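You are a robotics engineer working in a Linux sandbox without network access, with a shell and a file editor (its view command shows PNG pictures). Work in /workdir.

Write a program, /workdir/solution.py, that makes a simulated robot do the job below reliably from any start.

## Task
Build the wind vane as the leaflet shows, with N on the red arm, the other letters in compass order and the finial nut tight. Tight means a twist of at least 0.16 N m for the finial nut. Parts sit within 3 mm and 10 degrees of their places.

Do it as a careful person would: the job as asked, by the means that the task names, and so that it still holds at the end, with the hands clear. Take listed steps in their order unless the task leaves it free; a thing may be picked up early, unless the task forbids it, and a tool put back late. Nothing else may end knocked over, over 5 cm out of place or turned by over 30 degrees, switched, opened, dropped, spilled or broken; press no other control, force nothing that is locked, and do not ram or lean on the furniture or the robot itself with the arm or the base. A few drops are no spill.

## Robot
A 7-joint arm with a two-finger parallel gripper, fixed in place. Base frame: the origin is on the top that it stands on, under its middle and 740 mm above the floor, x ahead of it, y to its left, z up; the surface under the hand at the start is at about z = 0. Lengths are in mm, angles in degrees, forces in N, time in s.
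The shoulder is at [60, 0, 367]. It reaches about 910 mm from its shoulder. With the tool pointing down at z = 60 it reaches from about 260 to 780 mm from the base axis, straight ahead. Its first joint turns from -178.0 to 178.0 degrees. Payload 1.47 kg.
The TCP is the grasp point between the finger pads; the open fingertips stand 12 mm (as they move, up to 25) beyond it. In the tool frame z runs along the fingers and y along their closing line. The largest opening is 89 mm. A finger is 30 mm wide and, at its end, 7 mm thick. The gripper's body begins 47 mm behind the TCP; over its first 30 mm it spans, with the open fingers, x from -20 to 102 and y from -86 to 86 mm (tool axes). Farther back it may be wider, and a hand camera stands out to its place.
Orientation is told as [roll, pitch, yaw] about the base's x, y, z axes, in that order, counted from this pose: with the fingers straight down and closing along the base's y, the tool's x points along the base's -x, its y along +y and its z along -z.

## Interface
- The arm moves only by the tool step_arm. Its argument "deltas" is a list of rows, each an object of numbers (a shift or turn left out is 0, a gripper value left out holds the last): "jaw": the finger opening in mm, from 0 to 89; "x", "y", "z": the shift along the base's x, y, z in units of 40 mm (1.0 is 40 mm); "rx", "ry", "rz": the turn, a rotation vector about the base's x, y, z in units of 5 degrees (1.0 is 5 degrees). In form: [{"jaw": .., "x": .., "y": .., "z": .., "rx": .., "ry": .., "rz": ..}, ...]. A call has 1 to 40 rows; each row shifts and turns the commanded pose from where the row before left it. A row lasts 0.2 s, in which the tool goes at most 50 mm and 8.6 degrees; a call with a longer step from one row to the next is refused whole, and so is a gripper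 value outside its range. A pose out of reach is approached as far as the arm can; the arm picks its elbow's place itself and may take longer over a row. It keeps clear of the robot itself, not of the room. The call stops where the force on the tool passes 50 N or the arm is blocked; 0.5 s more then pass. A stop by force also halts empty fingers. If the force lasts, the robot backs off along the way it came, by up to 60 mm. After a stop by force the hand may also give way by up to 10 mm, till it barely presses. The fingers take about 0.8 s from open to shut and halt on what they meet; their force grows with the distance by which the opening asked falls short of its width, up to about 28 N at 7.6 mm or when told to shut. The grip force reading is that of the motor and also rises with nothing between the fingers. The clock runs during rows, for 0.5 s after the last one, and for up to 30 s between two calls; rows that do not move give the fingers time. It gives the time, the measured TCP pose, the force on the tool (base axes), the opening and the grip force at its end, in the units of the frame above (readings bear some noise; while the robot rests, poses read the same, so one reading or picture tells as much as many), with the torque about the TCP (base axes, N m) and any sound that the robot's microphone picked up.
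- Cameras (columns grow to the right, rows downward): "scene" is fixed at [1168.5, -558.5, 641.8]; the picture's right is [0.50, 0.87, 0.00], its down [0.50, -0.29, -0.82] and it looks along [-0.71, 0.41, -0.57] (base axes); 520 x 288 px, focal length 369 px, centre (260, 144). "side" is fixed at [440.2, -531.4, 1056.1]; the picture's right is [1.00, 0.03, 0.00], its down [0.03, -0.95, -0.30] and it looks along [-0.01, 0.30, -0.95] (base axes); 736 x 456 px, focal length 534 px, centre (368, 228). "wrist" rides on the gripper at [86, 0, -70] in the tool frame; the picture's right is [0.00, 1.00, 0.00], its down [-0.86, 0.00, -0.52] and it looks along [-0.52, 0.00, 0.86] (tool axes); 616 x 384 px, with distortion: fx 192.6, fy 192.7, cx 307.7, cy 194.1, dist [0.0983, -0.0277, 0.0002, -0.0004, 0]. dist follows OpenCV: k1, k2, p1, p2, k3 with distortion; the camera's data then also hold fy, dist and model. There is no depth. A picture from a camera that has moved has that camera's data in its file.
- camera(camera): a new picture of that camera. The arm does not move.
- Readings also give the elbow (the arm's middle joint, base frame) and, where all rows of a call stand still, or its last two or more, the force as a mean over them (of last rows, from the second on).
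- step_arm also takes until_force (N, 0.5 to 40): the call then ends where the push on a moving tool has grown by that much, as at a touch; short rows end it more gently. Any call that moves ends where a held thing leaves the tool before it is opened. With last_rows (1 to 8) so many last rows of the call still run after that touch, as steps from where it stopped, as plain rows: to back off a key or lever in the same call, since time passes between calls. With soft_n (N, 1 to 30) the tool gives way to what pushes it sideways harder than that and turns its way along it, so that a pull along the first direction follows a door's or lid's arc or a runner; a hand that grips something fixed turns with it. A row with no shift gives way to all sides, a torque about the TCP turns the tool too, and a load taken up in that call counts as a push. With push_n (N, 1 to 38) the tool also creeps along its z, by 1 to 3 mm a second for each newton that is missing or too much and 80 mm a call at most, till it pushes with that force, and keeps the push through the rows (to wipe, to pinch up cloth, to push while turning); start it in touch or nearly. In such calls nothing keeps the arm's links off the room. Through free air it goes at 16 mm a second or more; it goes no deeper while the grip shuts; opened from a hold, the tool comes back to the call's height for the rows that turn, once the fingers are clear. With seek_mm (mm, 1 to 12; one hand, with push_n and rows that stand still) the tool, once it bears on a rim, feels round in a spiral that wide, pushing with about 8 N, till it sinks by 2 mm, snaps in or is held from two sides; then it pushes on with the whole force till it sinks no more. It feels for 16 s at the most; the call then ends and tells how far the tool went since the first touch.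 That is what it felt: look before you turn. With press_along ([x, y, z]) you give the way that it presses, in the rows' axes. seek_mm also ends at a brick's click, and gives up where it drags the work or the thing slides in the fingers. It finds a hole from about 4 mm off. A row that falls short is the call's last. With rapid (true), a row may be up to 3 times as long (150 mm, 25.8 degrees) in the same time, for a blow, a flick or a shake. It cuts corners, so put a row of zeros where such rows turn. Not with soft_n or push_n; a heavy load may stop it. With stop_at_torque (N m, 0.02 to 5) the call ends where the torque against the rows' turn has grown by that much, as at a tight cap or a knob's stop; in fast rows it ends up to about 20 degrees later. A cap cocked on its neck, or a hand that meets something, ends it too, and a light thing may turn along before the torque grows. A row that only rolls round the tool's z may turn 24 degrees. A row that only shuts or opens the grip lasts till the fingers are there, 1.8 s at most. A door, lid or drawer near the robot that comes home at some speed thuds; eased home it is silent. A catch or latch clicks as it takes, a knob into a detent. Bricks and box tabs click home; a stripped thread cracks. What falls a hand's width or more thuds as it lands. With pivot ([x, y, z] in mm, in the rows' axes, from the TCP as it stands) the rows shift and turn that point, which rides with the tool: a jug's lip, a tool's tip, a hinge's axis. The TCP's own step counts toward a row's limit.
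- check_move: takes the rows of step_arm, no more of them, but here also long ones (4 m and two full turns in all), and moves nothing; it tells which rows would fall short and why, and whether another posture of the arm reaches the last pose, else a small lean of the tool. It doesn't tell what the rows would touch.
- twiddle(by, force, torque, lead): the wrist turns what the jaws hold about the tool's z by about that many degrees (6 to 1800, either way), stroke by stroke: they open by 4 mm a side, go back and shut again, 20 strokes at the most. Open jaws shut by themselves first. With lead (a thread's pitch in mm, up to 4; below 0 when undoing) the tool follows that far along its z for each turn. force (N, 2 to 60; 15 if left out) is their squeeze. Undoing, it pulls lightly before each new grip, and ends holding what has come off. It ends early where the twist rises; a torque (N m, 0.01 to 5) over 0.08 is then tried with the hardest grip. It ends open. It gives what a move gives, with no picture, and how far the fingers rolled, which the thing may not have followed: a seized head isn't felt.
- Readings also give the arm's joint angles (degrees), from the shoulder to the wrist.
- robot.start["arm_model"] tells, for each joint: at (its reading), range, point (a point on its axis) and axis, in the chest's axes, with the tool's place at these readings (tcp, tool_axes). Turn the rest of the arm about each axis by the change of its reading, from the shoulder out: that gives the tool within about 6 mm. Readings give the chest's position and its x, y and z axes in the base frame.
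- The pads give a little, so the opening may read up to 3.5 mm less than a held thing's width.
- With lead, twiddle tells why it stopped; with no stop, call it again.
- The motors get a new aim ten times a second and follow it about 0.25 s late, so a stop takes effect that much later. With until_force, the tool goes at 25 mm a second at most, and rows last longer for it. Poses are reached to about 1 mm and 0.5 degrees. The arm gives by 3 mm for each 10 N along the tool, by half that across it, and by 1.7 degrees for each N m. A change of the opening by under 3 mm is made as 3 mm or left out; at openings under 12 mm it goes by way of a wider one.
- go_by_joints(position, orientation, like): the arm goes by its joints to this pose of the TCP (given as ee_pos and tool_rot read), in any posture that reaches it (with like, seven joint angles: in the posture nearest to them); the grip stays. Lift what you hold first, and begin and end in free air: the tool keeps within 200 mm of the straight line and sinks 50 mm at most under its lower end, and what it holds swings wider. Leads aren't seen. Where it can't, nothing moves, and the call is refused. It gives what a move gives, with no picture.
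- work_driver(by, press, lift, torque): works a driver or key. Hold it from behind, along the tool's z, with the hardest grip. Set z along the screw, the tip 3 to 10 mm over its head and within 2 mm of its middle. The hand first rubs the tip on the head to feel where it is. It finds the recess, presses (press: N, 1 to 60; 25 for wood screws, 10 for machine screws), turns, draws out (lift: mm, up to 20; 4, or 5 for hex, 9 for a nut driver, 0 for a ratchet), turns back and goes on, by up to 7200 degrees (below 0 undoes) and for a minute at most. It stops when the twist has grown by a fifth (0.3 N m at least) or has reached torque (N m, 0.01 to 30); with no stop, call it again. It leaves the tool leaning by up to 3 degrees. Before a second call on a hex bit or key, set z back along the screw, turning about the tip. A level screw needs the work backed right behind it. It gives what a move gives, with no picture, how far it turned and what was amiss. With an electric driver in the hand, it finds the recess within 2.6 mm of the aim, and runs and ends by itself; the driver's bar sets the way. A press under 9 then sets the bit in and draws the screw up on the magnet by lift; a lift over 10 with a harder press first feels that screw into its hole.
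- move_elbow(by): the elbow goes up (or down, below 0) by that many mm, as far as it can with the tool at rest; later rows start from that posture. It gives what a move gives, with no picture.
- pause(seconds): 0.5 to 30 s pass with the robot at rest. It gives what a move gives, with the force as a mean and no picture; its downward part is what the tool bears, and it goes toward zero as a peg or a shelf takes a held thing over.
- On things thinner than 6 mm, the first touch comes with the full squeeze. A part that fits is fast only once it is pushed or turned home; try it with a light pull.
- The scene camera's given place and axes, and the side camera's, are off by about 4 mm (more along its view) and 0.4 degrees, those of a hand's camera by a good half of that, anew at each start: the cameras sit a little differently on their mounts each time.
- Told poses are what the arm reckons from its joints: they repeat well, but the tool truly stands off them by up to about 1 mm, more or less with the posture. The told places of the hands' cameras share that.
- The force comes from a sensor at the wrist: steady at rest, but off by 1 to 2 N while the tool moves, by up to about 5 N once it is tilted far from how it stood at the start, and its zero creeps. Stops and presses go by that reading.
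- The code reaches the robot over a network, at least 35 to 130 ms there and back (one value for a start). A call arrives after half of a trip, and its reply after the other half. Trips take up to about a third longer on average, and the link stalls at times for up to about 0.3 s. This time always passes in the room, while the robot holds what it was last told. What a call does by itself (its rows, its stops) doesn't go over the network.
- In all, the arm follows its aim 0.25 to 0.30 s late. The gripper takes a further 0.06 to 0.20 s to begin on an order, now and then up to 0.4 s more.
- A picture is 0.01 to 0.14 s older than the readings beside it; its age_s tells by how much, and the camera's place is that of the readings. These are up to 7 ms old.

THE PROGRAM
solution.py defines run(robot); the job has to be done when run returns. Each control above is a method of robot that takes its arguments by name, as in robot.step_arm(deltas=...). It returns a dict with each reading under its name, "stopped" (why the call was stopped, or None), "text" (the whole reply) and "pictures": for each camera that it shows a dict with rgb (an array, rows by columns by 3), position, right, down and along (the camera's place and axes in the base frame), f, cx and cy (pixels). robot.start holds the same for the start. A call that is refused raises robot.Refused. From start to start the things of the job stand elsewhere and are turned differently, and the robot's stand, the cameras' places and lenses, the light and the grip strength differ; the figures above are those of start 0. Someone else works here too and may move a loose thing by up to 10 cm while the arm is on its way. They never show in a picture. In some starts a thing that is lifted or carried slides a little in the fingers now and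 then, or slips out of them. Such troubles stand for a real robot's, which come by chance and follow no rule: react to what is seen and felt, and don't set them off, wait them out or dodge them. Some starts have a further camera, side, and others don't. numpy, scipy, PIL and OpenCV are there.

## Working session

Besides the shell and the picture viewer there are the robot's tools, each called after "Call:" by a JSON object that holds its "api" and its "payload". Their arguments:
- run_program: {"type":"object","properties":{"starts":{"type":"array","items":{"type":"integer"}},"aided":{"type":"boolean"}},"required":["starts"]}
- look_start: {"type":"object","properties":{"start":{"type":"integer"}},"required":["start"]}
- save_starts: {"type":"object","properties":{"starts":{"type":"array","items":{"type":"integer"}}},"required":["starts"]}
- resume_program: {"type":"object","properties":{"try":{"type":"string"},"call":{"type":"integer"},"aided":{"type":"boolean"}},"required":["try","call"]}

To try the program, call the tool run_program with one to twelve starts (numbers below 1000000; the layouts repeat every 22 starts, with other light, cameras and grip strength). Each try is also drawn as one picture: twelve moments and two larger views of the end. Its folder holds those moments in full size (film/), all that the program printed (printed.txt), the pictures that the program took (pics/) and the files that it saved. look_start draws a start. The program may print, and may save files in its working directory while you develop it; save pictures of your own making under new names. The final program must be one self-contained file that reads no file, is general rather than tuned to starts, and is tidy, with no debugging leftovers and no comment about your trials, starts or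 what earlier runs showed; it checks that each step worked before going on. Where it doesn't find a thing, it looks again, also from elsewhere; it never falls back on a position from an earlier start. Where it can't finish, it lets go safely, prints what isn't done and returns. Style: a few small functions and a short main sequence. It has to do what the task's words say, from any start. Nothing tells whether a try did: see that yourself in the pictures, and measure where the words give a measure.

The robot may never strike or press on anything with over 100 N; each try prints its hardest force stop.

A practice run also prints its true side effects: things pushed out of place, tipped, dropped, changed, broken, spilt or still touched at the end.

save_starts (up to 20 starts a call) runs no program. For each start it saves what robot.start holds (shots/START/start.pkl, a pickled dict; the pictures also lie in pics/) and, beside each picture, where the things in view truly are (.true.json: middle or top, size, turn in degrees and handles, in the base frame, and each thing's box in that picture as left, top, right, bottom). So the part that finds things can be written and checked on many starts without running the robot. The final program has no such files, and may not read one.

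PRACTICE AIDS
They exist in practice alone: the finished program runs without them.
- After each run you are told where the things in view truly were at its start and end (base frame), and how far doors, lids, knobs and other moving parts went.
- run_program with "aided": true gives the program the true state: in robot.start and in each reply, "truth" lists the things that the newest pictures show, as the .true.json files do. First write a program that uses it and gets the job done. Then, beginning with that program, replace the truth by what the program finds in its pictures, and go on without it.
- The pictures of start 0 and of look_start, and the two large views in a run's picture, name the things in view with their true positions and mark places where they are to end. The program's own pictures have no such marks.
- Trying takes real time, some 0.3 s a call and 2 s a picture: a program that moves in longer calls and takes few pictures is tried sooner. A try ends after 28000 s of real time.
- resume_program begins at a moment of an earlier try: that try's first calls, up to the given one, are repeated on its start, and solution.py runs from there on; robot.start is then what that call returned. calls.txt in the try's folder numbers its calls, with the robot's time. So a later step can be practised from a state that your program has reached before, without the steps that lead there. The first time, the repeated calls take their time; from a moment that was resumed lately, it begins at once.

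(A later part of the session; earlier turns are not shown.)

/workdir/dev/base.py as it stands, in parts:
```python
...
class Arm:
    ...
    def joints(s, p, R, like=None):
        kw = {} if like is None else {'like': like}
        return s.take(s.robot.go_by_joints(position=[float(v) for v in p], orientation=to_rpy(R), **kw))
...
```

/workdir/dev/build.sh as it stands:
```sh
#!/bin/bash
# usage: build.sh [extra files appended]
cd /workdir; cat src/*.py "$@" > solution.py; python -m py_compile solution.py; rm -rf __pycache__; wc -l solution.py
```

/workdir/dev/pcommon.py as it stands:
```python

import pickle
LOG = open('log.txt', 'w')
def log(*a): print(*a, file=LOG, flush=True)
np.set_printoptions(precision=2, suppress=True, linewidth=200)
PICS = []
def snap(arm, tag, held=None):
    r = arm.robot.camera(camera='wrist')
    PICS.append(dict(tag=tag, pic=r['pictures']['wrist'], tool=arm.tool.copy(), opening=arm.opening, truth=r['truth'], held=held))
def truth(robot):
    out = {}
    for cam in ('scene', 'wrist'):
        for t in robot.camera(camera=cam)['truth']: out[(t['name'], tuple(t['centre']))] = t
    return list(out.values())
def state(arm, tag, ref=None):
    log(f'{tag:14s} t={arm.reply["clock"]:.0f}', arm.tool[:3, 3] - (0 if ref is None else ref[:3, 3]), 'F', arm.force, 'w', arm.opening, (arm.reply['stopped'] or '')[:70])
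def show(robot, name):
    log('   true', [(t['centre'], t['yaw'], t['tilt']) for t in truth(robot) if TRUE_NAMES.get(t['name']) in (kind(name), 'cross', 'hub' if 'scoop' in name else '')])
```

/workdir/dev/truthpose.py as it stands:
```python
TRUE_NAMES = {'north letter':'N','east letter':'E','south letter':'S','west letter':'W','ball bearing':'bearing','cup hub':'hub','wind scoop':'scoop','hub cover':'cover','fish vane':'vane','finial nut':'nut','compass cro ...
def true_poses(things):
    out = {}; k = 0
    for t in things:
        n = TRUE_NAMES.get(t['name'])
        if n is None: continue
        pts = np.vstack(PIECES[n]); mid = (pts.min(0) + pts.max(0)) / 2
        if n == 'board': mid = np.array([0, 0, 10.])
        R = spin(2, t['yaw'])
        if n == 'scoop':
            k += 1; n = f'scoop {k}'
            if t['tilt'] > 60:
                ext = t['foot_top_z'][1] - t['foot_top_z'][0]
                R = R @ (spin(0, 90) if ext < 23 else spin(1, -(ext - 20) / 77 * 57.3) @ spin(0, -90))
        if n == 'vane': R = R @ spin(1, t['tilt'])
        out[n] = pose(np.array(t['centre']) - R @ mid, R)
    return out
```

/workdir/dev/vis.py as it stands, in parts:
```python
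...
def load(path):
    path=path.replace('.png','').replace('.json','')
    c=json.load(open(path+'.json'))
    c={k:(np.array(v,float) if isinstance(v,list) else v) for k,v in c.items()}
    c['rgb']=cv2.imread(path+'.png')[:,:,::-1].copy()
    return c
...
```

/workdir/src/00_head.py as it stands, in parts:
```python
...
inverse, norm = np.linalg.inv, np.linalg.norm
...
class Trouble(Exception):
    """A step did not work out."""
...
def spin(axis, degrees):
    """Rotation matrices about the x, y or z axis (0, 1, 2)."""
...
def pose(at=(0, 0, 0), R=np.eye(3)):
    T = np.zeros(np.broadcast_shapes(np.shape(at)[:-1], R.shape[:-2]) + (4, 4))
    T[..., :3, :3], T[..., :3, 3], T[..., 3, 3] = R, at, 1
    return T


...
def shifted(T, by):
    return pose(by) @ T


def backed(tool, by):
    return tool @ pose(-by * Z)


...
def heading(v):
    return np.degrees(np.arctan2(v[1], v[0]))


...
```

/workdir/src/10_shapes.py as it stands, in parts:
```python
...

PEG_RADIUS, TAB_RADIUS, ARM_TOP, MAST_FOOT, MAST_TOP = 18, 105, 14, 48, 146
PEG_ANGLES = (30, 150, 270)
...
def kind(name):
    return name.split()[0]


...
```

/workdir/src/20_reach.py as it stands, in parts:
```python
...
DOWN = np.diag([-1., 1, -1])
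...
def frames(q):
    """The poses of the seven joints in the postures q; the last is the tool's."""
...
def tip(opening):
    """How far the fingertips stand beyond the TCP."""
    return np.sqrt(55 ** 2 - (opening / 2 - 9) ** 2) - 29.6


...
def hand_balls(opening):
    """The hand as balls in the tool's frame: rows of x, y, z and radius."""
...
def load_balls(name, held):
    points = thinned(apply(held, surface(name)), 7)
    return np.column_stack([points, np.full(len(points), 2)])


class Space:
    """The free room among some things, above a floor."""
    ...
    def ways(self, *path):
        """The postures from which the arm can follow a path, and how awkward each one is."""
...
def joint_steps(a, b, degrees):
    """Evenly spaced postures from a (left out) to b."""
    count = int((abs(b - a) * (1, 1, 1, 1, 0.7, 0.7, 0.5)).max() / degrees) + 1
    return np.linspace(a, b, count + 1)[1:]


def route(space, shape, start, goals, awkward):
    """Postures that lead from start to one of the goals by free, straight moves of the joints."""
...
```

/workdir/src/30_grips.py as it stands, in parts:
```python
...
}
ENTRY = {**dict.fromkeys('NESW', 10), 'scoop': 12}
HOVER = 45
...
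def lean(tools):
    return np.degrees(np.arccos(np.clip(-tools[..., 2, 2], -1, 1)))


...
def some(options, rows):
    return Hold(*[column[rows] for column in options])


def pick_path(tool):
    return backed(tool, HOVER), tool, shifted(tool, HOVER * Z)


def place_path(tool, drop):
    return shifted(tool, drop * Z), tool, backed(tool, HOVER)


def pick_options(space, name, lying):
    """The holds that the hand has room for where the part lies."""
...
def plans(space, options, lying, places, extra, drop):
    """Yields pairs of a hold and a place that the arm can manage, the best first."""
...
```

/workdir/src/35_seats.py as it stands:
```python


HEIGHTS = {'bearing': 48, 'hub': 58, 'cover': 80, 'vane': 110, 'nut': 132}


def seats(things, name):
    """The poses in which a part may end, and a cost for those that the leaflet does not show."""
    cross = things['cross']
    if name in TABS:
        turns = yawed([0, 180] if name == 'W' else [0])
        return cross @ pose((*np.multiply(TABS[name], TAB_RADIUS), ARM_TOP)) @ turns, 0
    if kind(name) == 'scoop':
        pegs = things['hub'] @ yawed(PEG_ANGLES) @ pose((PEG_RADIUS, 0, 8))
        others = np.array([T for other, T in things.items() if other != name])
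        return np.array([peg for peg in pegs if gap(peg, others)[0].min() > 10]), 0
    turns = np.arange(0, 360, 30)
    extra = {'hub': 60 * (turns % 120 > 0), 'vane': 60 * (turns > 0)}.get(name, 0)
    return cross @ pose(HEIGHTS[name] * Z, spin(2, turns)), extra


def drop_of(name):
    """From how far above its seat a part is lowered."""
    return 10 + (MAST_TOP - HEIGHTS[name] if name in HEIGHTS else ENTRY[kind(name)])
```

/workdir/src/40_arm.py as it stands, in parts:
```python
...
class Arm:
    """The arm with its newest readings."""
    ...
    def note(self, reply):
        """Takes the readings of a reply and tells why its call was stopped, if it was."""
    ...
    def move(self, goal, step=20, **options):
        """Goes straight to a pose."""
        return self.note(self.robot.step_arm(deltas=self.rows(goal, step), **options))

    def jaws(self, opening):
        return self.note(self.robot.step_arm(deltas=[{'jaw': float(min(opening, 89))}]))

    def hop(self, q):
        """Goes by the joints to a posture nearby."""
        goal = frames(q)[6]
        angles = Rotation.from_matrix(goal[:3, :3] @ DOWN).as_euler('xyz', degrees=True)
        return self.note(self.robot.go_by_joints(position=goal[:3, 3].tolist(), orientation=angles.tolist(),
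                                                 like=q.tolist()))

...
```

```bash
cd /workdir && cut -c1-100 runs/020_start18/log.txt | sed 's/, (\[435.0, 202.0, 73.0\], 45.0, 0)//' | sed 's/  */ /g'
```

```text
== (3, 0) [3.11 0.25 1.8 ] [-0.6 0.9 -0.1]
 [3.07 0.06 0.7 ] [ 0.3 -0.2 -0.1] [-0.1 -0.03 0.05]
 [3.11 0.05 0.7 ] [ 0.4 -0.2 0. ] [-0.09 -0.02 0.04]
 [ 3.13 -0. -0.1 ] [ 0.3 -0.5 1.3] [-0.03 -0.07 0.05]
 [ 2.87 -0.54 -0.1 ] [-0.4 -0.4 3.3] [-0.07 -0.05 0.06]
 [ 2.97 -0.54 -0.1 ] [-1.4 -0.8 5.9] [-0.09 -0.02 0.07]
 [ 3.13 -0.43 -0.1 ] [-2.2 -1.2 8.6] [-0.09 0.02 0.07]
 true [([438.0, 202.0, 151.0], -105.0, 1)]
== (2.2, 0) [2.51 0.35 1.6 ] [-0.6 0.7 0. ]
 [1.11 0.15 0.4 ] [0.7 0.2 0.1] [-0.09 0.02 0.02]
 [2.21 0.35 0.2 ] [ 0.3 -0.1 -0.3] [-0.09 -0.03 0.04]
 [ 2.31 0.55 -0.1 ] [0.5 0.1 2.3] [-0.1 0.01 0.03]
 [ 2.38 0.51 -0.1 ] [-0.3 1.1 3.3] [-0.11 0.02 0.03]
 [ 2.44 0.42 -0.1 ] [-1.4 0.7 6. ] [-0.1 0.03 0.04]
 [ 2.53 0.4 -0.1 ] [-0.2 0.8 7.8] [-0.12 0.04 0.02]
 true [([438.0, 203.0, 151.0], -105.0, 0)]
== (1.5, 0) [ 1.51 -0.05 2.7 ] [-0.5 0.5 -0.1]
 [ 1.37 -0.34 1.6 ] [-0.1 0. 0.2] [-0.05 -0.09 0.07]
 [ 1.41 -0.35 1.6 ] [-0.2 0.2 0.3] [-0.06 -0.1 0.08]
 [1.11 0.95 0.6 ] [-0.1 -0.1 0.1] [-0.03 -0.08 0.06]
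 [1.83 0.1 0. ] [0.1 0.9 1.9] [-0.06 -0.07 0.07]
 [1.77 0.06 0. ] [-0.5 0.3 3.6] [-0.08 -0.05 0.07]
 [1.87 0.06 0. ] [-1.3 -0.2 6.2] [-0.08 -0.01 0.07]
 [2.03 0.17 0. ] [-2.2 -0.6 8.9] [-0.08 0.04 0.07]
 true [([437.0, 203.0, 151.0], -105.0, 1)]
== (-3, 0) [-3.29 0.15 1.8 ] [-0.4 0.8 -0.3]
 [-2.19 0.25 1.4 ] [ 0.1 0.1 -0.2] [-0.14 -0.03 0.05]
 [-3.19 0.15 0.5 ] [ 0.1 -0.2 0.1] [-0.07 -0.03 0.04]
 [-2.99 0.35 0.2 ] [-0.1 -0.3 2.6] [-0.05 -0.06 0.06]
 [-2.92 0.31 0.1 ] [-0.9 0.6 3.6] [-0.05 -0.04 0.06]
 [-2.82 0.21 0.1 ] [-1.9 0.2 6.5] [-0.04 -0.02 0.06]
 [-2.76 0.25 0.1 ] [-1.4 0.2 8.2] [-0.04 -0.05 0.06]
 true [([433.0, 202.0, 151.0], -105.0, 0)]
== (-2.2, 0) [-2.49 0.15 1.5 ] [-0.3 0.6 -0.1]
 [-2.49 0.25 0.4 ] [-0.2 -0.1 0.1] [-0.05 -0.05 0.05]
 [-2.49 0.25 0.4 ] [-0.1 -0.1 0.1] [-0.05 -0.04 0.04]
 [-1.53 0.49 0.1 ] [ 1. -0.3 2.9] [-0.04 -0.06 0.03]
 [-1.62 0.44 0.1 ] [0.2 0.4 5.6] [ 0. -0.06 0.03]
 [-1.62 0.44 0.1 ] [0.3 0.5 5.6] [-0.02 -0.05 0.03]
 [-1.52 0.44 0.1 ] [-0.7 0.2 8.4] [-0.02 -0.04 0.03]
 true [([434.0, 203.0, 151.0], -105.0, 0)]
== (-1.5, 0) [-1.49 -0.45 1.6 ] [-0.3 0.6 0. ]
 [-1.49 -0.45 1.6 ] [-0.1 0. -0.2] [-0.08 -0.04 0.05]
 [-1.43 0.26 0. ] [ 0.2 -0.2 -0.3] [-0.07 0. 0.02]
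 [-1.23 -0.54 -0.6 ] [ 0.1 0.1 -0.4] [-0.09 0. 0.03]
 [-1.16 -0.51 -0.6 ] [ 0.5 -2.5 0.3] [-0.16 -0.05 0.06]
 [-1.21 -0.45 -0.6 ] [-0.2 -3.1 3.1] [-0.17 -0.01 0.05]
 [-1.14 -0.49 -0.6 ] [-1.6 -2.1 5.6] [-0.17 0.02 0.05]
 [-1.03 -0.21 -1.1 ] [-0.4 -2. 6.4] [-0.1 -0.05 0.05]
 [-0.84 -0.16 -1.6 ] [-0.7 -2.2 7.3] [-0.11 -0.05 0.06]
 true [([434.0, 202.0, 150.0], -105.0, 0)]
== (0, 2.5) [0.41 2.65 2.1 ] [-0.3 0.6 -0.5]
 [-0.69 2.15 1. ] [-0.2 -0.4 0.3] [-0.02 -0.05 0.05]
 [0.41 2.55 1.1 ] [-0.4 0. 0.2] [-0.08 -0.07 0.07]
 [-0.49 2.35 0.1 ] [ 0.2 -0.1 1.2] [-0.06 -0.06 0.05]
 [-0.39 2.35 0.1 ] [-0.8 -0.5 3.5] [-0.09 -0.03 0.04]
 [ 0.87 2.86 -0.2 ] [-1.9 -0.8 6.2] [-0.1 -0.03 0.05]
 [ 0.87 2.89 -0.2 ] [-0.1 -0.6 5.4] [-0.08 -0.1 0.06]
 [ 0.81 2.88 -0.2 ] [ 1.1 -0.5 7.2] [-0.07 -0.1 0.06]
 true [([436.0, 205.0, 151.0], -105.0, 0)]
== (0, 1.5) [0.41 0.95 2.8 ] [-0.4 0.5 -0.2]
 [-0.69 0.65 1.6 ] [-0.2 0.4 -0.2] [-0.12 -0.05 0.07]
 [0.01 1.85 1.5 ] [ 0.3 0. -0.2] [-0.07 0.01 0.02]
 [-0.09 1.95 0.3 ] [0.1 0. 0. ] [-0.06 -0.03 0.04]
 [ 0.43 1.4 -0.1 ] [0.2 0.6 2.3] [-0.04 -0.06 0.05]
 [ 0.37 1.36 -0.1 ] [-0.3 0.1 3.7] [-0.07 -0.04 0.04]
 [ 0.36 1.44 -0.1 ] [ 1. -1.1 5.5] [-0.08 -0.06 0.05]
 [ 0.36 1.34 -0.1 ] [-0.2 -0.2 8.1] [-0.08 -0.05 0.04]
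 true [([436.0, 204.0, 151.0], -105.0, 1)]
== (0, -2.5) [ 0.41 -2.75 1.9 ] [-0.4 0.7 0. ]
 [-0.83 -2.04 1.6 ] [ 0.2 -0.1 -0.1] [-0.06 0. 0.03]
 [ 0.41 -2.85 0.7 ] [-0.1 -0.2 0.1] [-0.04 -0.06 0.06]
 [ 0.13 -1.8 -0.6 ] [-0.5 0. -0.1] [-0.05 -0.07 0.06]
 [ 0.18 -2.19 -0.2 ] [-1.2 1.7 1. ] [ 0.02 -0.06 0.07]
 [-0.6 -1.64 -0.6 ] [-0.8 2. 3.5] [ 0.05 -0.04 0.06]
 [-0.4 -1.44 -0.9 ] [-1.3 2.3 5.2] [-0.01 -0.05 0.07]
 [-0.35 -1.33 -0.9 ] [-2.6 1.7 8.8] [-0.04 0.01 0.07]
 true [([435.0, 201.0, 150.0], -105.0, 0)]
== (0, -1.5) [ 0.31 -0.65 2. ] [-0.5 0.5 0. ]
 [ 0.21 -1.55 0.8 ] [ 0.2 0.3 -0.4] [-0.12 -0.01 0.05]
 [ 0.21 -1.45 0.9 ] [ 0.2 0.4 -0.3] [-0.13 -0.02 0.05]
 [ 0.11 -0.75 -0.2 ] [-0.1 0.5 0.1] [-0.11 -0.08 0.07]
 [-0.19 -1.35 -1. ] [0.2 0.6 0.4] [-0.08 -0.06 0.06]
 [-0.23 -1.34 -1. ] [-0.9 0.1 3.1] [-0.1 -0.05 0.07]
 [-0.13 -1.34 -1.2 ] [-1.5 -0.1 5.2] [-0.11 -0.02 0.07]
 [-0.13 -1.34 -1.2 ] [-1.4 0.1 5.2] [-0.13 -0.01 0.06]
 [-0.03 -1.21 -1.5 ] [-0.7 0. 7. ] [-0.11 -0.05 0.07]
 [-0.06 -1.25 -1.9 ] [-1.8 0.5 9.2] [-0.06 -0.01 0.07]
 true [([435.0, 201.0, 149.0], -105.0, 0)]
== (0.7, 0) [0.61 0.15 2.2 ] [-0.5 0.5 -0.2]
 [ 0.81 -1.05 1.2 ] [-0.6 0.4 0.4] [-0.08 -0.13 0.11]
 [0.71 0.05 0.1 ] [-0.2 0.2 0.2] [-0.08 -0.08 0.07]
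 [ 0.27 -0.34 -0.7 ] [-1.2 -0.2 1.8] [-0.11 -0.07 0.09]
 [ 0.27 -0.34 -0.7 ] [-1.4 -0.3 1.7] [-0.13 -0.07 0.1 ]
 [ 0.27 -0.37 -0.7 ] [-3.6 -0.9 4.4] [-0.16 0.02 0.09]
 [ 0.21 -0.38 -0.7 ] [-2.7 -0.8 6.1] [-0.17 0. 0.1 ]
 [ 0.21 -0.38 -0.7 ] [-3.5 -1.3 8.9] [-0.16 0.03 0.09]
 true [([436.0, 202.0, 150.0], -105.0, 1)]
== (-0.7, 0) [0.21 0.15 2.3 ] [-0.6 0.7 -0.3]
 [-0.93 -0.14 2.1 ] [ 0.1 0.2 -0.2] [-0.14 -0.06 0.07]
 [-0.69 -0.05 0.8 ] [-0.2 -0.2 0. ] [-0.07 -0.09 0.08]
 [-0.77 -0. -0.3 ] [-0.2 0. 0.2] [-0.08 -0.09 0.07]
 [-0.79 -0.05 -0.3 ] [-0.2 -0.1 0.3] [-0.07 -0.1 0.08]
 [-0.69 -0.35 -1.1 ] [-0.2 -0.4 1.8] [-0.06 -0.12 0.08]
 [-0.73 -0.34 -1.1 ] [-1.1 -0.6 3.8] [-0.07 -0.11 0.09]
 [-0.53 -0.34 -1.3 ] [-1.5 -0.9 5.7] [-0.07 -0.1 0.09]
 [-0.3 0.1 -1.8] [-1.6 -2.3 8.1] [-0.07 -0.07 0.07]
 true [([435.0, 202.0, 149.0], -105.0, 1)]
== (0, 0) [0.41 0.95 2.1 ] [-0.4 0.3 -0.3]
 [-0.09 -0.15 0.8 ] [-0.3 0.4 0.4] [-0.05 -0.09 0.07]
 [ 0.01 -0.25 -0.4 ] [-0.2 0.4 0. ] [-0.1 -0.06 0.07]
 [ 0.01 -0.15 -0.4 ] [-0.1 0.4 0. ] [-0.1 -0.06 0.06]
 [-0.1 0.2 -0.9] [ 0.1 -1.7 2.6] [-0.15 -0.08 0.06]
 [-0.1 0.2 -0.9] [-0.5 -1.4 4. ] [-0.16 -0.06 0.06]
 [-0.04 0.21 -0.9 ] [-1.3 -1.7 6.8] [-0.16 -0.02 0.06]
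 [-0.07 -0.03 -0.9 ] [-2.8 -0.9 9.5] [-0.14 0.01 0.07]
 true [([435.0, 202.0, 150.0], -105.0, 1)]
```

```bash
cd /workdir
python - <<'E'
import re
s=open('/workdir/src/40_arm.py').read()
s=s.replace('''    def jaws(self, opening):''','''    def nudge(self, *shifts):
        """Shifts the aim a little, step by step, and rests, so that the force reads true."""
        rows = [dict(zip('xyz', np.divide(shift, 40).tolist())) for shift in shifts]
        return self.note(self.robot.step_arm(deltas=rows + [{}, {}]))

    def circle(self, radius):
        angles = np.linspace(0, 2 * np.pi, 11)
        ring = radius * np.column_stack([np.cos(angles), np.sin(angles), 0 * angles])
        return self.nudge(*np.diff([0 * Z, *ring, 0 * Z], axis=0))

    def jaws(self, opening):''')
open('/workdir/src/40_arm.py','w').write(s)
s=open('/workdir/src/35_seats.py').read()
s=s.replace("{'bearing': 48, 'hub': 58, 'cover': 80, 'vane': 110, 'nut': 132}","{'bearing': 50, 'hub': 60, 'cover': 82, 'vane': 112, 'nut': 134}")
open('/workdir/src/35_seats.py','w').write(s)
s=open('/workdir/src/10_shapes.py').read()
s=s.replace("18, 105, 14, 48, 146","18, 105, 14, 50, 146")
open('/workdir/src/10_shapes.py','w').write(s)
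s=open('/workdir/src/30_grips.py').read()
s=s.replace("{**dict.fromkeys('NESW', 10), 'scoop': 12}","{**dict.fromkeys('NESW', 10), 'scoop': 12}")
open('/workdir/src/30_grips.py','w').write(s)
E
cat > dev/p1.py <<'E'
def lower(arm, seat, rims, push, end=0.3):
    arm.nudge(); zero, radius = arm.force, 0.4
    for _ in range(70):
        left, force = (arm.tool - seat)[2, 3], arm.force - zero
        log('     ', (arm.tool - seat)[:3, 3], force, arm.opening, radius)
        if left < end or force[2] > push and left < 2.5: return True
        if force[2] > push:
            radius += 0.5
            if radius > 3.5: return False
            arm.circle(radius)
            if left - (arm.tool - seat)[2, 3] > 0.5: radius = 0.4
        else:
            step = np.clip(min(left - rim - 2 for rim in (*rims, 0) if left > rim - 2.5), 1, 20)
            n = int(step / 4) + 1
            arm.nudge(*[np.r_[0.15 * force[:2], -step] / n] * n)
    return False

def press(arm, goal, most, zero, hold=0.5):
    stuck, step = 0, 0.8
    for _ in range(70):
        miss, force = (goal - arm.tool)[:3, 3], arm.force - zero
        log('     p', -miss, force, arm.opening, step)
        if miss[2] > -0.2: return True
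        if force[2] > most: return False
        before = arm.tool[2, 3]
        n = int(step / 2) + 1
        arm.nudge(*[np.r_[0.15 * force[:2] + hold * miss[:2], -step] / n] * n)
        sank = before - arm.tool[2, 3]
        step = np.clip(min(sank * 1.5, -miss[2] - sank - 3), 0.9, 5)

def travel(arm, space, shape, *path):
    for attempt in range(4):
        nodes = route(space, shape, arm.joints, *space.ways(*path))
        try:
            for a, b in zip(nodes, nodes[1:]):
                for q in joint_steps(a, b, 45 / (1 + attempt)):
                    stop = arm.hop(q)
                    if stop: raise Trouble(stop)
            return
        except arm.robot.Refused as e:
            log('REFUSED', arm.joints.tolist(), q.round(1).tolist(), frames(np.linspace(arm.joints, q, 5))[:, 6, :3, 3].round().tolist())

def fork(at, yaw, tilt, z):
    R = spin(2, yaw) @ DOWN @ spin(1, tilt)
    corner = np.array([-12.5 * np.sign(tilt) * -1 * 0 + 12.5 * np.sign(-R[2, 0]) * (tilt != 0), 0, tip(13) - 3.5])
    return pose(np.r_[at[:2], z + 3.5] - R @ corner, R)

def run(robot):
    arm = Arm(robot)
    th = {k: np.array(v) for k, v in min(LAYOUTS, key=lambda L: norm(np.array(L[0]) - robot.start['ee_pos']))[1].items()}
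    arm.move(shifted(arm.tool, 60 * Z))
    for name in ['bearing', 'hub', 'scoop 1', 'scoop 2', 'scoop 3', 'cover', 'vane', 'nut']:
        now = true_poses(truth(robot))
        for k, T in now.items():
            if kind(k) != 'scoop' and (k in ('cross', 'hub', name) or k not in th): th[k] = T
        if name not in th: continue
        sp = Space({k: v for k, v in th.items() if k != name})
        op = pick_options(sp, name, th[name])
        if name == 'nut': op = some(op, (op.tool[:, 2, 2] < -.999) & (norm(op.tool[:, :2, 3], axis=1) < .1))
        pl, ex = seats(th, name)
        p = next(plans(sp, op, th[name], pl, ex, drop_of(name)), None) if len(op.cost) else None
        if p is None: log(name, 'NO PLAN'); continue
        g, pt = th[name] @ p.hold.tool, p.place @ p.hold.tool
        log('=====', name, p.hold.width, round(lean(g)), round(lean(pt)))
        path = pick_path(g)
        arm.jaws(p.hold.opening)
        travel(arm, Space(th), hand_balls(p.hold.opening), *path); snap(arm, name + ' hover')
        arm.move(g, 8, until_force=5); snap(arm, name + ' around')
        arm.jaws(0); state(arm, 'shut', g); held = inverse(arm.tool) @ th[name]; held[1, 3] = inverse(p.hold.tool)[1, 3]
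        arm.move(path[2], 10); state(arm, 'lift', g); snap(arm, name + ' lifted', held)
        if arm.opening < 2: continue
        pt = p.place @ inverse(held); path = place_path(pt, drop_of(name))
        if not len(sp.ways(*path)[0]): path = place_path(p.place @ p.hold.tool, drop_of(name))
        travel(arm, sp, np.vstack([hand_balls(p.hold.width), load_balls(name, held)]), *path)
        snap(arm, name + ' above', held); show(robot, name)
        entry = drop_of(name) - 10
        arm.move(shifted(pt, (entry + 3) * Z), 3); state(arm, 'near', pt); snap(arm, name + ' near', held)
        if name == 'nut':
            arm.nudge(); zero = arm.force
            lower(arm, pt, [entry], 3, end=entry - 3); show(robot, name)
            for k in range(4):
                arm.note(robot.twiddle(by=360 if k == 0 else 1080, force=15, torque=0.22, lead=2)); state(arm, 'twiddle', pt); log(arm.reply['text'][:600]); show(robot, name)
        elif name == 'bearing':
            arm.nudge(); zero = arm.force
            while arm.force[2] - zero[2] < 4 and (arm.tool - pt)[2, 3] > entry - 5: arm.nudge((*(0.15 * (arm.force - zero)[:2]), -1)); state(arm, '   down', pt)
            for radius in (1, 1.7, 2.4):
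                arm.circle(radius); state(arm, '   circle', pt)
                if arm.force[2] - zero[2] < 4: arm.nudge((*(0.15 * (arm.force - zero)[:2]), -1)); state(arm, '   down', pt)
            show(robot, name)
            press(arm, shifted(arm.tool, -4 * Z), 30, zero, 0); show(robot, name)
            at = (arm.tool @ held)[:3, 3] + 10 * Z
            arm.jaws(38); arm.move(shifted(arm.tool, 20 * Z)); arm.jaws(13); show(robot, name)
            yaw = heading(arm.tool[:3, 1]) - 90; tilt = 30 if arm.tool[2, 0] < 0 else -30
            for t, z0, z1 in ((0, at[2] + 8, 80), (-30, 84, 58)):
                arm.move(fork(at, yaw, t, z0), 10); arm.nudge(); state(arm, 'fork', fork(at, yaw, t, z1))
                if t == 0: zero = arm.force
                press(arm, fork(at, yaw, t, z1), 38, zero); show(robot, name); snap(arm, 'pressed')
                arm.nudge(*[3 * Z] * 5)
            arm.jaws(30)
        else:
            ok = lower(arm, pt, [entry, entry - 12] if name in HEIGHTS else [entry], 2.5); log('lowered', ok)
            show(robot, name)
            arm.jaws(p.hold.opening); state(arm, 'open', pt)
        arm.move(backed(arm.tool, HOVER), 10, until_force=8); state(arm, 'back', pt); snap(arm, name + ' done'); show(robot, name)
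        th[name] = p.place
        pickle.dump(PICS, open('pics.pkl', 'wb'))
E
python - <<'E'
exec(open('/workdir/dev/lib.py').read())
L=[]
for n in (18,5,7,12):
    s=pickle.load(open(f'shots/{n}/start.pkl','rb'))
    th=true_poses(saved_things(n)); print(n,list(th))
    L.append((list(map(float,s['ee_pos'])),{k:v.round(4).tolist() for k,v in th.items()}))
open('dev/layouts.py','w').write('LAYOUTS=%r\n'%L)
for t in (-30,30):
    R=DOWN@spin(1,t); print(t,R[:,0],R[:,2])
E
dev/build.sh dev/truthpose.py dev/pcommon.py dev/layouts.py dev/p1.py
```

```text
18 ['N', 'E', 'S', 'W', 'bearing', 'hub', 'scoop 1', 'scoop 2', 'scoop 3', 'cover', 'vane', 'nut', 'rest', 'cross', 'board']
5 ['N', 'E', 'S', 'W', 'bearing', 'hub', 'scoop 1', 'scoop 2', 'scoop 3', 'cover', 'vane', 'nut', 'rest', 'cross']
7 ['N', 'E', 'S', 'W', 'bearing', 'hub', 'scoop 1', 'scoop 2', 'scoop 3', 'cover', 'vane', 'nut', 'leaflet', 'cross', 'board']
12 ['N', 'E', 'S', 'W', 'bearing', 'hub', 'scoop 1', 'scoop 2', 'scoop 3', 'cover', 'vane', 'nut', 'rest', 'cross', 'board']
-30 [-0.87  0.   -0.5 ] [ 0.5   0.   -0.87]
30 [-0.87  0.    0.5 ] [-0.5   0.   -0.87]
684 solution.py
```

```bash
cd /workdir && sed -i 's/((0, at\[2\] + 8, 80), (-30, 84, 58))/((0, at[2] + 8, 80), (30, 84, 58))/' dev/p1.py && dev/build.sh dev/truthpose.py dev/pcommon.py dev/layouts.py dev/p1.py
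```

```text
684 solution.py
```

Call:
{"api": "run_program", "payload": {"starts": [18,5,7,12], "aided": true}}

```text
start 18: the program crashed; ended at 9 s after 6 calls; force stops 0; side effects: none; picture: runs/021_start18/film.png
truly, at the start (base frame, mm): north letter middle [362.0, 22.0, 27.0], turned 89.0 degrees; east letter middle [207.0, 128.0, 27.0], turned 124.0 degrees; south letter middle [440.0, -70.0, 27.0], turned -104.0 degrees; west letter middle [564.0, 18.0, 27.0], turned -120.0 degrees; ball bearing middle [267.0, -152.0, 5.0], turned 5.0 degrees; cup hub middle [241.0, 63.0, 11.0], turned 21.0 degrees; wind scoop middle [684.0, 211.0, 9.0], turned -44.0 degrees; wind scoop middle [745.0, 296.0, 9.0], turned 27.0 degrees; wind scoop middle [570.0, 280.0, 9.0], turned 141.0 degrees; hub cover middle [721.0, 449.0, 15.0], turned 108.0 degrees; fish vane middle [556.0, 82.0, 32.0], turned 45.0 degrees; finial nut middle [451.0, 533.0, 14.0], turned -152.0 degrees; vane rest middle [555.0, 81.0, 12.0], turned 45.0 degrees; compass cross middle [435.0, 202.0, 73.0], turned 45.0 degrees; cup board middle [573.0, 373.0, 10.0], turned 55.0 degrees
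truly, at the end (base frame, mm): north letter middle [362.0, 22.0, 27.0], turned 89.0 degrees; east letter middle [207.0, 128.0, 27.0], turned 124.0 degrees; south letter middle [440.0, -70.0, 27.0], turned -104.0 degrees; west letter middle [564.0, 18.0, 27.0], turned -120.0 degrees; ball bearing middle [267.0, -152.0, 5.0], turned 5.0 degrees; cup hub middle [241.0, 63.0, 11.0], turned 21.0 degrees; wind scoop middle [684.0, 211.0, 9.0], turned -44.0 degrees; wind scoop middle [745.0, 296.0, 9.0], turned 27.0 degrees; wind scoop middle [570.0, 280.0, 9.0], turned 141.0 degrees; hub cover middle [721.0, 449.0, 15.0], turned 108.0 degrees; fish vane middle [556.0, 82.0, 32.0], turned 45.0 degrees; finial nut middle [451.0, 533.0, 14.0], turned -152.0 degrees; vane rest middle [555.0, 81.0, 12.0], turned 45.0 degrees
Traceback (most recent call last):
  File "solution.py", line 645, in run
    travel(arm, Space(th), hand_balls(p.hold.opening), *path); snap(arm, name + ' hover')
    ~~~~~~^^^^^^^^^^^^^^^^^^^^^^^^^^^^^^^^^^^^^^^^^^^^^^^^^^^
  File "solution.py", line 616, in travel
    if stop: raise Trouble(stop)
             ^^^^^^^^^^^^^^^^^^^
<run_path>.Trouble: the arm was blocked (forearm on something outside); the commanded pose is now the measured one

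start 5: the program ran to its end; ended at 293 s after 250 calls; force stops 2, the hardest at 54 N; side effects: none; picture: runs/021_start5/film.png
truly, at the start (base frame, mm): north letter middle [25.0, -222.0, 27.0], turned -62.0 degrees; east letter middle [83.0, -278.0, 27.0], turned 91.0 degrees; south letter middle [120.0, -173.0, 27.0], turned 109.0 degrees; west letter middle [95.0, -327.0, 27.0], turned -10.0 degrees; ball bearing middle [261.0, -62.0, 5.0], turned 100.0 degrees; cup hub middle [113.0, -393.0, 11.0], turned 10.0 degrees; wind scoop middle [660.0, -101.0, 9.0], turned -60.0 degrees; wind scoop middle [592.0, -268.0, 21.0], turned 80.0 degrees; wind scoop middle [632.0, -396.0, 9.0], turned -44.0 degrees; hub cover middle [752.0, -44.0, 15.0], turned 125.0 degrees; fish vane middle [320.0, -379.0, 32.0], turned -175.0 degrees; finial nut middle [509.0, -295.0, 14.0], turned -148.0 degrees; vane rest middle [356.0, -381.0, 12.0], turned -3.0 degrees; compass cross middle [350.0, -215.0, 73.0], turned 0.0 degrees
truly, at the end (base frame, mm): north letter middle [25.0, -222.0, 27.0], turned -62.0 degrees; east letter middle [83.0, -278.0, 27.0], turned 91.0 degrees; south letter middle [120.0, -173.0, 27.0], turned 109.0 degrees; west letter middle [95.0, -327.0, 27.0], turned -10.0 degrees; ball bearing middle [357.0, -219.0, 119.0], turned -33.0 degrees; cup hub middle [357.0, -219.0, 135.0], turned 121.0 degrees; wind scoop middle [398.0, -192.0, 148.0], turned 31.0 degrees; wind scoop middle [614.0, -273.0, 21.0], turned 86.0 degrees; wind scoop middle [312.0, -197.0, 146.0], turned 151.0 degrees; hub cover middle [752.0, -44.0, 15.0], turned 125.0 degrees; fish vane middle [320.0, -379.0, 32.0], turned -175.0 degrees;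 finial nut middle [509.0, -295.0, 14.0], turned -148.0 degrees; compass cross middle [357.0, -219.0, 73.0], turned 0.0 degrees; vane rest middle [356.0, -381.0, 12.0], turned -3.0 degrees; leaflet middle [373.0, 139.0, 133.0], turned -2.0 degrees; cup board middle [616.0, -277.0, 10.0], turned -5.0 degrees

start 7: the program crashed; ended at 23 s after 16 calls; force stops 0; side effects: none; picture: runs/021_start7/film.png
truly, at the start (base frame, mm): north letter middle [255.0, 147.0, 27.0], turned -179.0 degrees; east letter middle [376.0, 298.0, 27.0], turned -79.0 degrees; south letter middle [452.0, -27.0, 27.0], turned -43.0 degrees; west letter middle [404.0, -86.0, 27.0], turned -59.0 degrees; ball bearing middle [316.0, 101.0, 5.0], turned 65.0 degrees; cup hub middle [291.0, -44.0, 11.0], turned 121.0 degrees; wind scoop middle [598.0, 444.0, 9.0], turned 59.0 degrees; wind scoop middle [655.0, 388.0, 14.0], turned 61.0 degrees; wind scoop middle [695.0, 138.0, 9.0], turned 129.0 degrees; hub cover middle [541.0, 601.0, 15.0], turned -54.0 degrees; fish vane middle [585.0, 52.0, 32.0], turned 45.0 degrees; finial nut middle [550.0, 464.0, 14.0], turned -75.0 degrees; leaflet middle [232.0, 400.0, 133.0], turned 37.0 degrees; compass cross middle [470.0, 166.0, 73.0], turned 45.0 degrees; cup board middle [656.0, 302.0, 10.0], turned 40.0 degrees
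truly, at the end (base frame, mm): north letter middle [255.0, 147.0, 27.0], turned -179.0 degrees; east letter middle [376.0, 298.0, 27.0], turned -79.0 degrees; south letter middle [452.0, -27.0, 27.0], turned -43.0 degrees; west letter middle [404.0, -86.0, 27.0], turned -59.0 degrees; ball bearing middle [489.0, 289.0, 13.0], turned 41.0 degrees; cup hub middle [291.0, -44.0, 11.0], turned 121.0 degrees; wind scoop middle [598.0, 444.0, 9.0], turned 59.0 degrees; wind scoop middle [655.0, 388.0, 14.0], turned 61.0 degrees; wind scoop middle [695.0, 138.0, 9.0], turned 129.0 degrees; hub cover middle [541.0, 601.0, 15.0], turned -54.0 degrees; fish vane middle [585.0, 52.0, 32.0], turned 45.0 degrees; finial nut middle [550.0, 464.0, 14.0], turned -75.0 degrees; compass cross middle [470.0, 166.0, 73.0], turned 45.0 degrees; vane rest middle [584.0, 52.0, 12.0], turned 45.0 degrees; leaflet middle [232.0, 400.0, 133.0], turned 37.0 degrees; cup board middle [656.0, 302.0, 10.0], turned 40.0 degrees
Traceback (most recent call last):
  File "solution.py", line 652, in run
    travel(arm, sp, np.vstack([hand_balls(p.hold.width), load_balls(name, held)]), *path)
    ~~~~~~^^^^^^^^^^^^^^^^^^^^^^^^^^^^^^^^^^^^^^^^^^^^^^^^^^^^^^^^^^^^^^^^^^^^^^^^^^^^^^^
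  File "solution.py", line 616, in travel
    if stop: raise Trouble(stop)
             ^^^^^^^^^^^^^^^^^^^
<run_path>.Trouble: the held thing left the tool; the commanded pose is now the measured one

start 12: the program ran to its end; ended at 466 s after 265 calls; force stops 0; side effects: none; picture: runs/021_start12/film.png
truly, at the start (base frame, mm): north letter middle [753.0, -241.0, 27.0], turned -87.0 degrees; east letter middle [492.0, 80.0, 27.0], turned 176.0 degrees; south letter middle [743.0, -135.0, 27.0], turned -66.0 degrees; west letter middle [751.0, -86.0, 27.0], turned -22.0 degrees; ball bearing middle [619.0, -313.0, 5.0], turned 109.0 degrees; cup hub middle [876.0, -157.0, 11.0], turned 147.0 degrees; wind scoop middle [200.0, -231.0, 9.0], turned -43.0 degrees; wind scoop middle [366.0, -93.0, 9.0], turned 90.0 degrees; wind scoop middle [305.0, -72.0, 21.0], turned -83.0 degrees; hub cover middle [222.0, -393.0, 15.0], turned 132.0 degrees; fish vane middle [778.0, 52.0, 20.0], turned 8.0 degrees; finial nut middle [377.0, 10.0, 14.0], turned 68.0 degrees; vane rest middle [550.0, 35.0, 12.0], turned 180.0 degrees; compass cross middle [550.0, -135.0, 73.0], turned -180.0 degrees; cup board middle [295.0, -128.0, 10.0], turned -179.0 degrees
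truly, at the end (base frame, mm): north letter middle [753.0, -241.0, 27.0], turned -87.0 degrees; east letter middle [492.0, 80.0, 27.0], turned 176.0 degrees; south letter middle [743.0, -135.0, 27.0], turned -66.0 degrees; west letter middle [751.0, -86.0, 27.0], turned -22.0 degrees; ball bearing middle [549.0, -134.0, 59.0], turned 90.0 degrees; cup hub middle [876.0, -157.0, 11.0], turned 147.0 degrees; wind scoop middle [200.0, -231.0, 9.0], turned -43.0 degrees; wind scoop middle [366.0, -93.0, 9.0], turned 90.0 degrees; wind scoop middle [305.0, -72.0, 21.0], turned -83.0 degrees; hub cover middle [550.0, -134.0, 78.0], turned -180.0 degrees; fish vane middle [561.0, -134.0, 113.0], turned 180.0 degrees; finial nut middle [549.0, -134.0, 148.0], turned -63.0 degrees; compass cross middle [549.0, -134.0, 73.0], turned -180.0 degrees; vane rest middle [550.0, 35.0, 12.0], turned 180.0 degrees; cup board middle [295.0, -128.0, 10.0], turned -179.0 degrees; leaflet middle [573.0, -466.0, 133.0], turned 174.0 degrees
```

```bash
cd /workdir && sq(){ sed 's/  */ /g; s/\[ /[/g; s/ \]/]/g' | cut -c1-${1:-110}; }; cat runs/021_start12/log.txt | sq 700 | awk '/=====/{n++} n==1' | sq 90| awk 'NR<32 || NR%2==0'; cat runs/021_start12/log.txt | awk '/===== nut/{n++} n==1' | sq 700
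```

```text
===== bearing 26 30 30
shut t=13 [0.41 0.25 0.11] F [-0.5 0.2 2.1] w 26.0 
lift t=15 [-0.59 0.05 43.51] F [-0.1 0.3 -0.7] w 26.0 
 true [([549.0, -135.0, 161.0], 90.0, 0), ([550.0, -135.0, 73.0], -180.0, 0), ([550.0, -13
near t=20 [-0.04 0.06 98.7] F [-0.2 -0.2 0.] w 26.0 
 down t=22 [0.06 -0.04 97.8] F [-0.2 0.3 -0.1] w 26.0 
 down t=23 [0.16 0.06 96.9] F [-0.2 0.1 -0.2] w 26.0 
 down t=24 [0.46 0.06 96.5] F [-0.1 0.1 -0.1] w 26.0 
 down t=26 [0.26 0.16 95.3] F [0.1 -0.1 -0.1] w 26.0 
 down t=27 [0.36 0.16 95.2] F [-0.5 0.3 2.8] w 26.0 
 down t=28 [0.46 0.06 94.8] F [-1.4 0.3 4.3] w 26.0 
 circle t=31 [0.66 0.26 94.3] F [0. -0.2 3.6] w 26.0 
 down t=33 [0.66 0.26 94.3] F [-1. 0.1 5.9] w 26.0 
 circle t=36 [0.56 0.16 94.] F [-1. 0.2 6.1] w 26.0 
 circle t=40 [0.56 -0.14 93.6] F [-1.2 0.2 6.1] w 26.0 
 true [([551.0, -135.0, 149.0], 90.0, 0), ([550.0, -135.0, 73.0], -180.0, 0)]
 p [-0. -0. 4.] [-1.1 0.5 6.1] 26.0 0.8
 p [-0. -0. 4.] [0. -0.5 5.2] 26.0 0.9
 p [-0. -0. 4.] [-0.9 -0.5 7.7] 26.0 0.9
 p [0.1 -0. 3.9] [-2.5 0.6 10.5] 26.0 0.9
 p [0.1 -0. 3.6] [-2.6 -0.2 11.8] 26.0 0.9
 p [-0. -0. 3.6] [-1.1 0.6 11.6] 26.0 0.9
 p [0.2 -0. 3.4] [-1.8 0.7 13.7] 26.0 0.9
 p [0.3 -0.1 2.9] [-2.5 0.4 15.2] 26.0 0.9
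 p [0.1 -0. 2.9] [-0.3 0.5 15.1] 26.0 0.9
 p [-0.2 -0.1 2.8] [-1.1 0.7 16.9] 26.0 0.9
 p [-0.1 0.1 1.8] [-1.4 0.7 17.5] 26.0 0.9
 p [-0.2 -0.1 0.8] [-1.4 0.7 17.2] 26.0 0.9
 p [-0.4 0.1 -0.1] [-1.5 0.5 17.6] 26.0 0.9
 true [([550.0, -135.0, 145.0], 90.0, 0), ([550.0, -135.0, 73.0], -180.0, 0)]
 true [([550.0, -135.0, 145.0], 90.0, 0), ([550.0, -135.0, 73.0], -180.0, 0)]
fork t=62 [0.56 0.6 78.56] F [-0.4 -0.1 -0.1] w 12.9 
 p [-0.54 0.2 77.36] [0.3 0.1 0.] 12.9 1.8000000000000256
 p [-0.24 -0. 72.16] [0.2 0.2 0.3] 12.9 4.5
 p [1.16 -0.1 70.06] [-2.5 0.2 10.] 13.1 0.9
 p [0.96 -0.1 70.06] [0.4 0.2 11.5] 13.1 0.9
 p [0.96 -0.1 70.06] [0. 0.8 15.1] 13.1 0.9
 p [0.86 -0. 69.96] [0.3 0.1 16.3] 13.1 0.9
 p [0.46 -0.1 67.86] [1. 0.5 17.3] 13.1 2.1000000000000085
 p [0.46 0.1 63.26] [0.4 0.3 17.3] 13.1 4.050000000000026
 p [0.46 -0.1 54.26] [0.8 0.4 17.5] 13.1 5.0
 p [0.66 0.1 43.56] [0.7 0.6 17.6] 13.1 5.0
 p [0.46 0.1 32.86] [0.7 0.1 17.6] 13.1 5.0
 p [0.46 -0.2 23.46] [0.8 0.7 17.4] 13.1 5.0
 p [0.66 -0. 12.06] [0.4 0.1 17.5] 13.1 5.0
 p [0.56 0.1 3.46] [0.8 -0.4 17.3] 13.1 0.9
 p [0.26 -0.1 1.06] [0.9 0.2 17.5] 13.1 0.9
 p [0.56 -0.2 -0.84] [0.5 0.2 17.6] 13.1 0.9
fork t=110 [-1.59 0.58 26.13] F [-0.2 -0.1 0.1] w 12.9 
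 p [-0.79 1.08 25.13] [0. 0.2 0.4] 12.9 1.5
 p [-0.29 -0.02 21.83] [0.1 0. 0.6] 12.9 3.1499999999999915
 p [0.21 -0.22 21.63] [-2.7 -0.5 9.3] 13.1 0.9
 p [0.21 -0.22 21.63] [-2.9 0. 13.] 13.1 0.9
 p [0.01 -0.12 21.63] [-1.2 -0.2 14.1] 12.9 0.9
 p [0.21 -0.22 21.23] [-2.2 0. 17.3] 12.9 0.9
 p [0.01 -0.22 20.03] [-0.6 0.7 17.4] 12.9 1.6499999999999915
 p [0.21 0.08 15.83] [-1.3 -0.2 17.5] 12.9 3.6000000000000085
 p [0.21 0.28 7.83] [-0.6 -0.5 18.9] 12.9 4.833275088579228
 p [0.31 0.28 7.83] [-4.4 0.9 30.7] 13.1 0.9
 p [0.31 0.28 7.83] [-0.9 1. 33.1] 13.1 0.9
 p [0.41 0.28 7.73] [-3. 1.2 37.7] 13.1 0.9
 true [([550.0, -134.0, 60.0], 90.0, 4), ([549.0, -134.0, 73.0], -180.0, 0)]
 true [([549.0, -134.0, 59.0], 90.0, 2), ([549.0, -134.0, 73.0], -180.0, 0)]
scoop 1 NO PLAN
scoop 3 NO PLAN
===== nut 28 0 0
shut t=275 [0.1 0.8 -0.07] F [-0.4 0.8 0.3] w 28.3 
lift t=277 [0.4 -1.2 44.93] F [-0.5 -0.1 -1.1] w 28.3 
 true [([548.0, -133.0, 170.0], -60.0, 0), ([549.0, -134.0, 73.0], -180.0, 0)]
near t=284 [1.1 -0.26 15.7] F [-0.4 0.2 -0.8] w 28.3 
 [1.1 -0.16 15.8] [0. 0. 0.] 28.3 0.4
 [0.9 -0.26 14.3] [-0.1 -0.1 -0.1] 28.3 0.4
 [0.8 -0.06 12.7] [-0.1 0.1 0.] 28.3 0.4
 [0.9 -0.26 11.7] [-0.3 -0.2 0.] 28.3 0.4
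 [0.9 -0.26 11.4] [-0.3 0. 0.] 28.3 0.4
 [0.8 -0.26 10.1] [-0.3 0.1 0.] 28.3 0.4
 [0.5 -0.16 8.8] [-0.3 -0.2 0.2] 28.3 0.4
 true [([550.0, -134.0, 157.0], -60.0, 1), ([549.0, -134.0, 73.0], -180.0, 0)]
twiddle t=321 [-0. -0.36 7.] F [-0.7 0.2 -0.3] w 42.3 
clock: 320.7
ee_pos: [549.2, -134.3, 170.1]
tool_rot: [-0.4, -0.3, 29.8]
wrist_force: [-0.7, 0.2, -0.3]
mean force: [-0.65, 0.21, -0.14]
moment: [-0.03, -0.13, 0.0]
gripper_width: 42.3
gripper_force: 0.1
joint angles: [28.2, 27.5, -45.9, 118.6, 28.1, 44.5, 115.3]
elbow: [225.9, 46.2, 610.0]
chest position: [0.0, 0.0, 367.1]
chest axes: [[1.0, 0.0, 0.0], [0.0, 1.0, 0.0], [0.0, 0.0, 1.0]]
fingers rolled: 360.0
strokes: 3
 true [([549.0, -134.0, 155.0], -60.0, 0), ([549.0, -134.0, 73.0], -180.0, 0)]
twiddle t=382 [0.8 0.04 3.4] F [-0.5 0.2 -0.1] w 42.3 
clock: 381.9
ee_pos: [550.0, -133.9, 166.5]
tool_rot: [-0.9, -0.1, -30.7]
wrist_force: [-0.5, 0.2, -0.1]
mean force: [-0.6, 0.15, -0.07]
moment: [-0.04, -0.09, 0.01]
gripper_width: 42.3
gripper_force: 0.1
joint angles: [30.1, 29.5, -47.8, 117.8, 29.4, 45.5, 175.4]
elbow: [230.9, 54.0, 605.0]
chest position: [0.0, 0.0, 367.1]
chest axes: [[1.0, 0.0, 0.0], [0.0, 1.0, 0.0], [0.0, 0.0, 1.0]]
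fingers rolled: 960.0
strokes: 6
 true [([549.0, -134.0, 151.0], 60.0, 0), ([549.0, -134.0, 73.0], -180.0, 0)]
twiddle t=451 [0.6 -0.26 0.4] F [-0.8 0.1 -0.5] w 42.8 the twist at the wrist rose to the torque asked for
clock: 451.1
ee_pos: [549.8, -134.2, 163.5]
tool_rot: [0.4, 0.6, 74.4]
wrist_force: [-0.8, 0.1, -0.5]
mean force: [-0.74, 0.14, -0.41]
moment: [-0.02, -0.13, 0.0]
gripper_width: 42.8
gripper_force: 0.1
joint angles: [10.4, 23.2, -26.6, 118.6, 14.4, 41.7, 80.4]
elbow: [219.9, 5.9, 617.9]
chest position: [0.0, 0.0, 367.1]
chest axes: [[1.0, 0.0, 0.0], [0.0, 1.0, 0.0], [0.0, 0.0, 1.0]]
fingers rolled: 849.0
strokes: 7
stopped: the twist at the wrist rose to the torque asked for
 true [([549.0, -134.0, 148.0], -61.0, 0), ([549.0, -134.0, 73.0], -180.0, 0)]
twiddle t=463 [0.6 -0.06 0.3] F [-0.7 0.3 -0.2] w 42.1 the twist at the wrist rose to the torque asked for
clock: 463.0
ee_pos: [549.8, -134.0, 163.4]
tool_rot: [0.3, 0.6, 71.5]
wrist_force: [-0.7, 0.3, -0.2]
mean force: [-0.64, 0.24, -0.29]
moment: [-0.05, -0.12, 0.01]
gripper_width: 42.1
gripper_force: 0.2
joint angles: [10.8, 23.3, -27.0, 118.7, 14.7, 41.7, 83.0]
elbow: [219.9, 5.9, 617.9]
chest position: [0.0, 0.0, 367.1]
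chest axes: [[1.0, 0.0, 0.0], [0.0, 1.0, 0.0], [0.0, 0.0, 1.0]]
fingers rolled: 1.0
strokes: 2
stopped: the twist at the wrist rose to the torque asked for
 true [([549.0, -134.0, 148.0], -63.0, 0), ([549.0, -134.0, 73.0], -180.0, 0)]
back t=466 [1.2 0.34 45.1] F [-0.8 0. -0.3] w 42.1 
 true [([549.0, -134.0, 148.0], -63.0, 0), ([549.0, -134.0, 73.0], -180.0, 0)]
```

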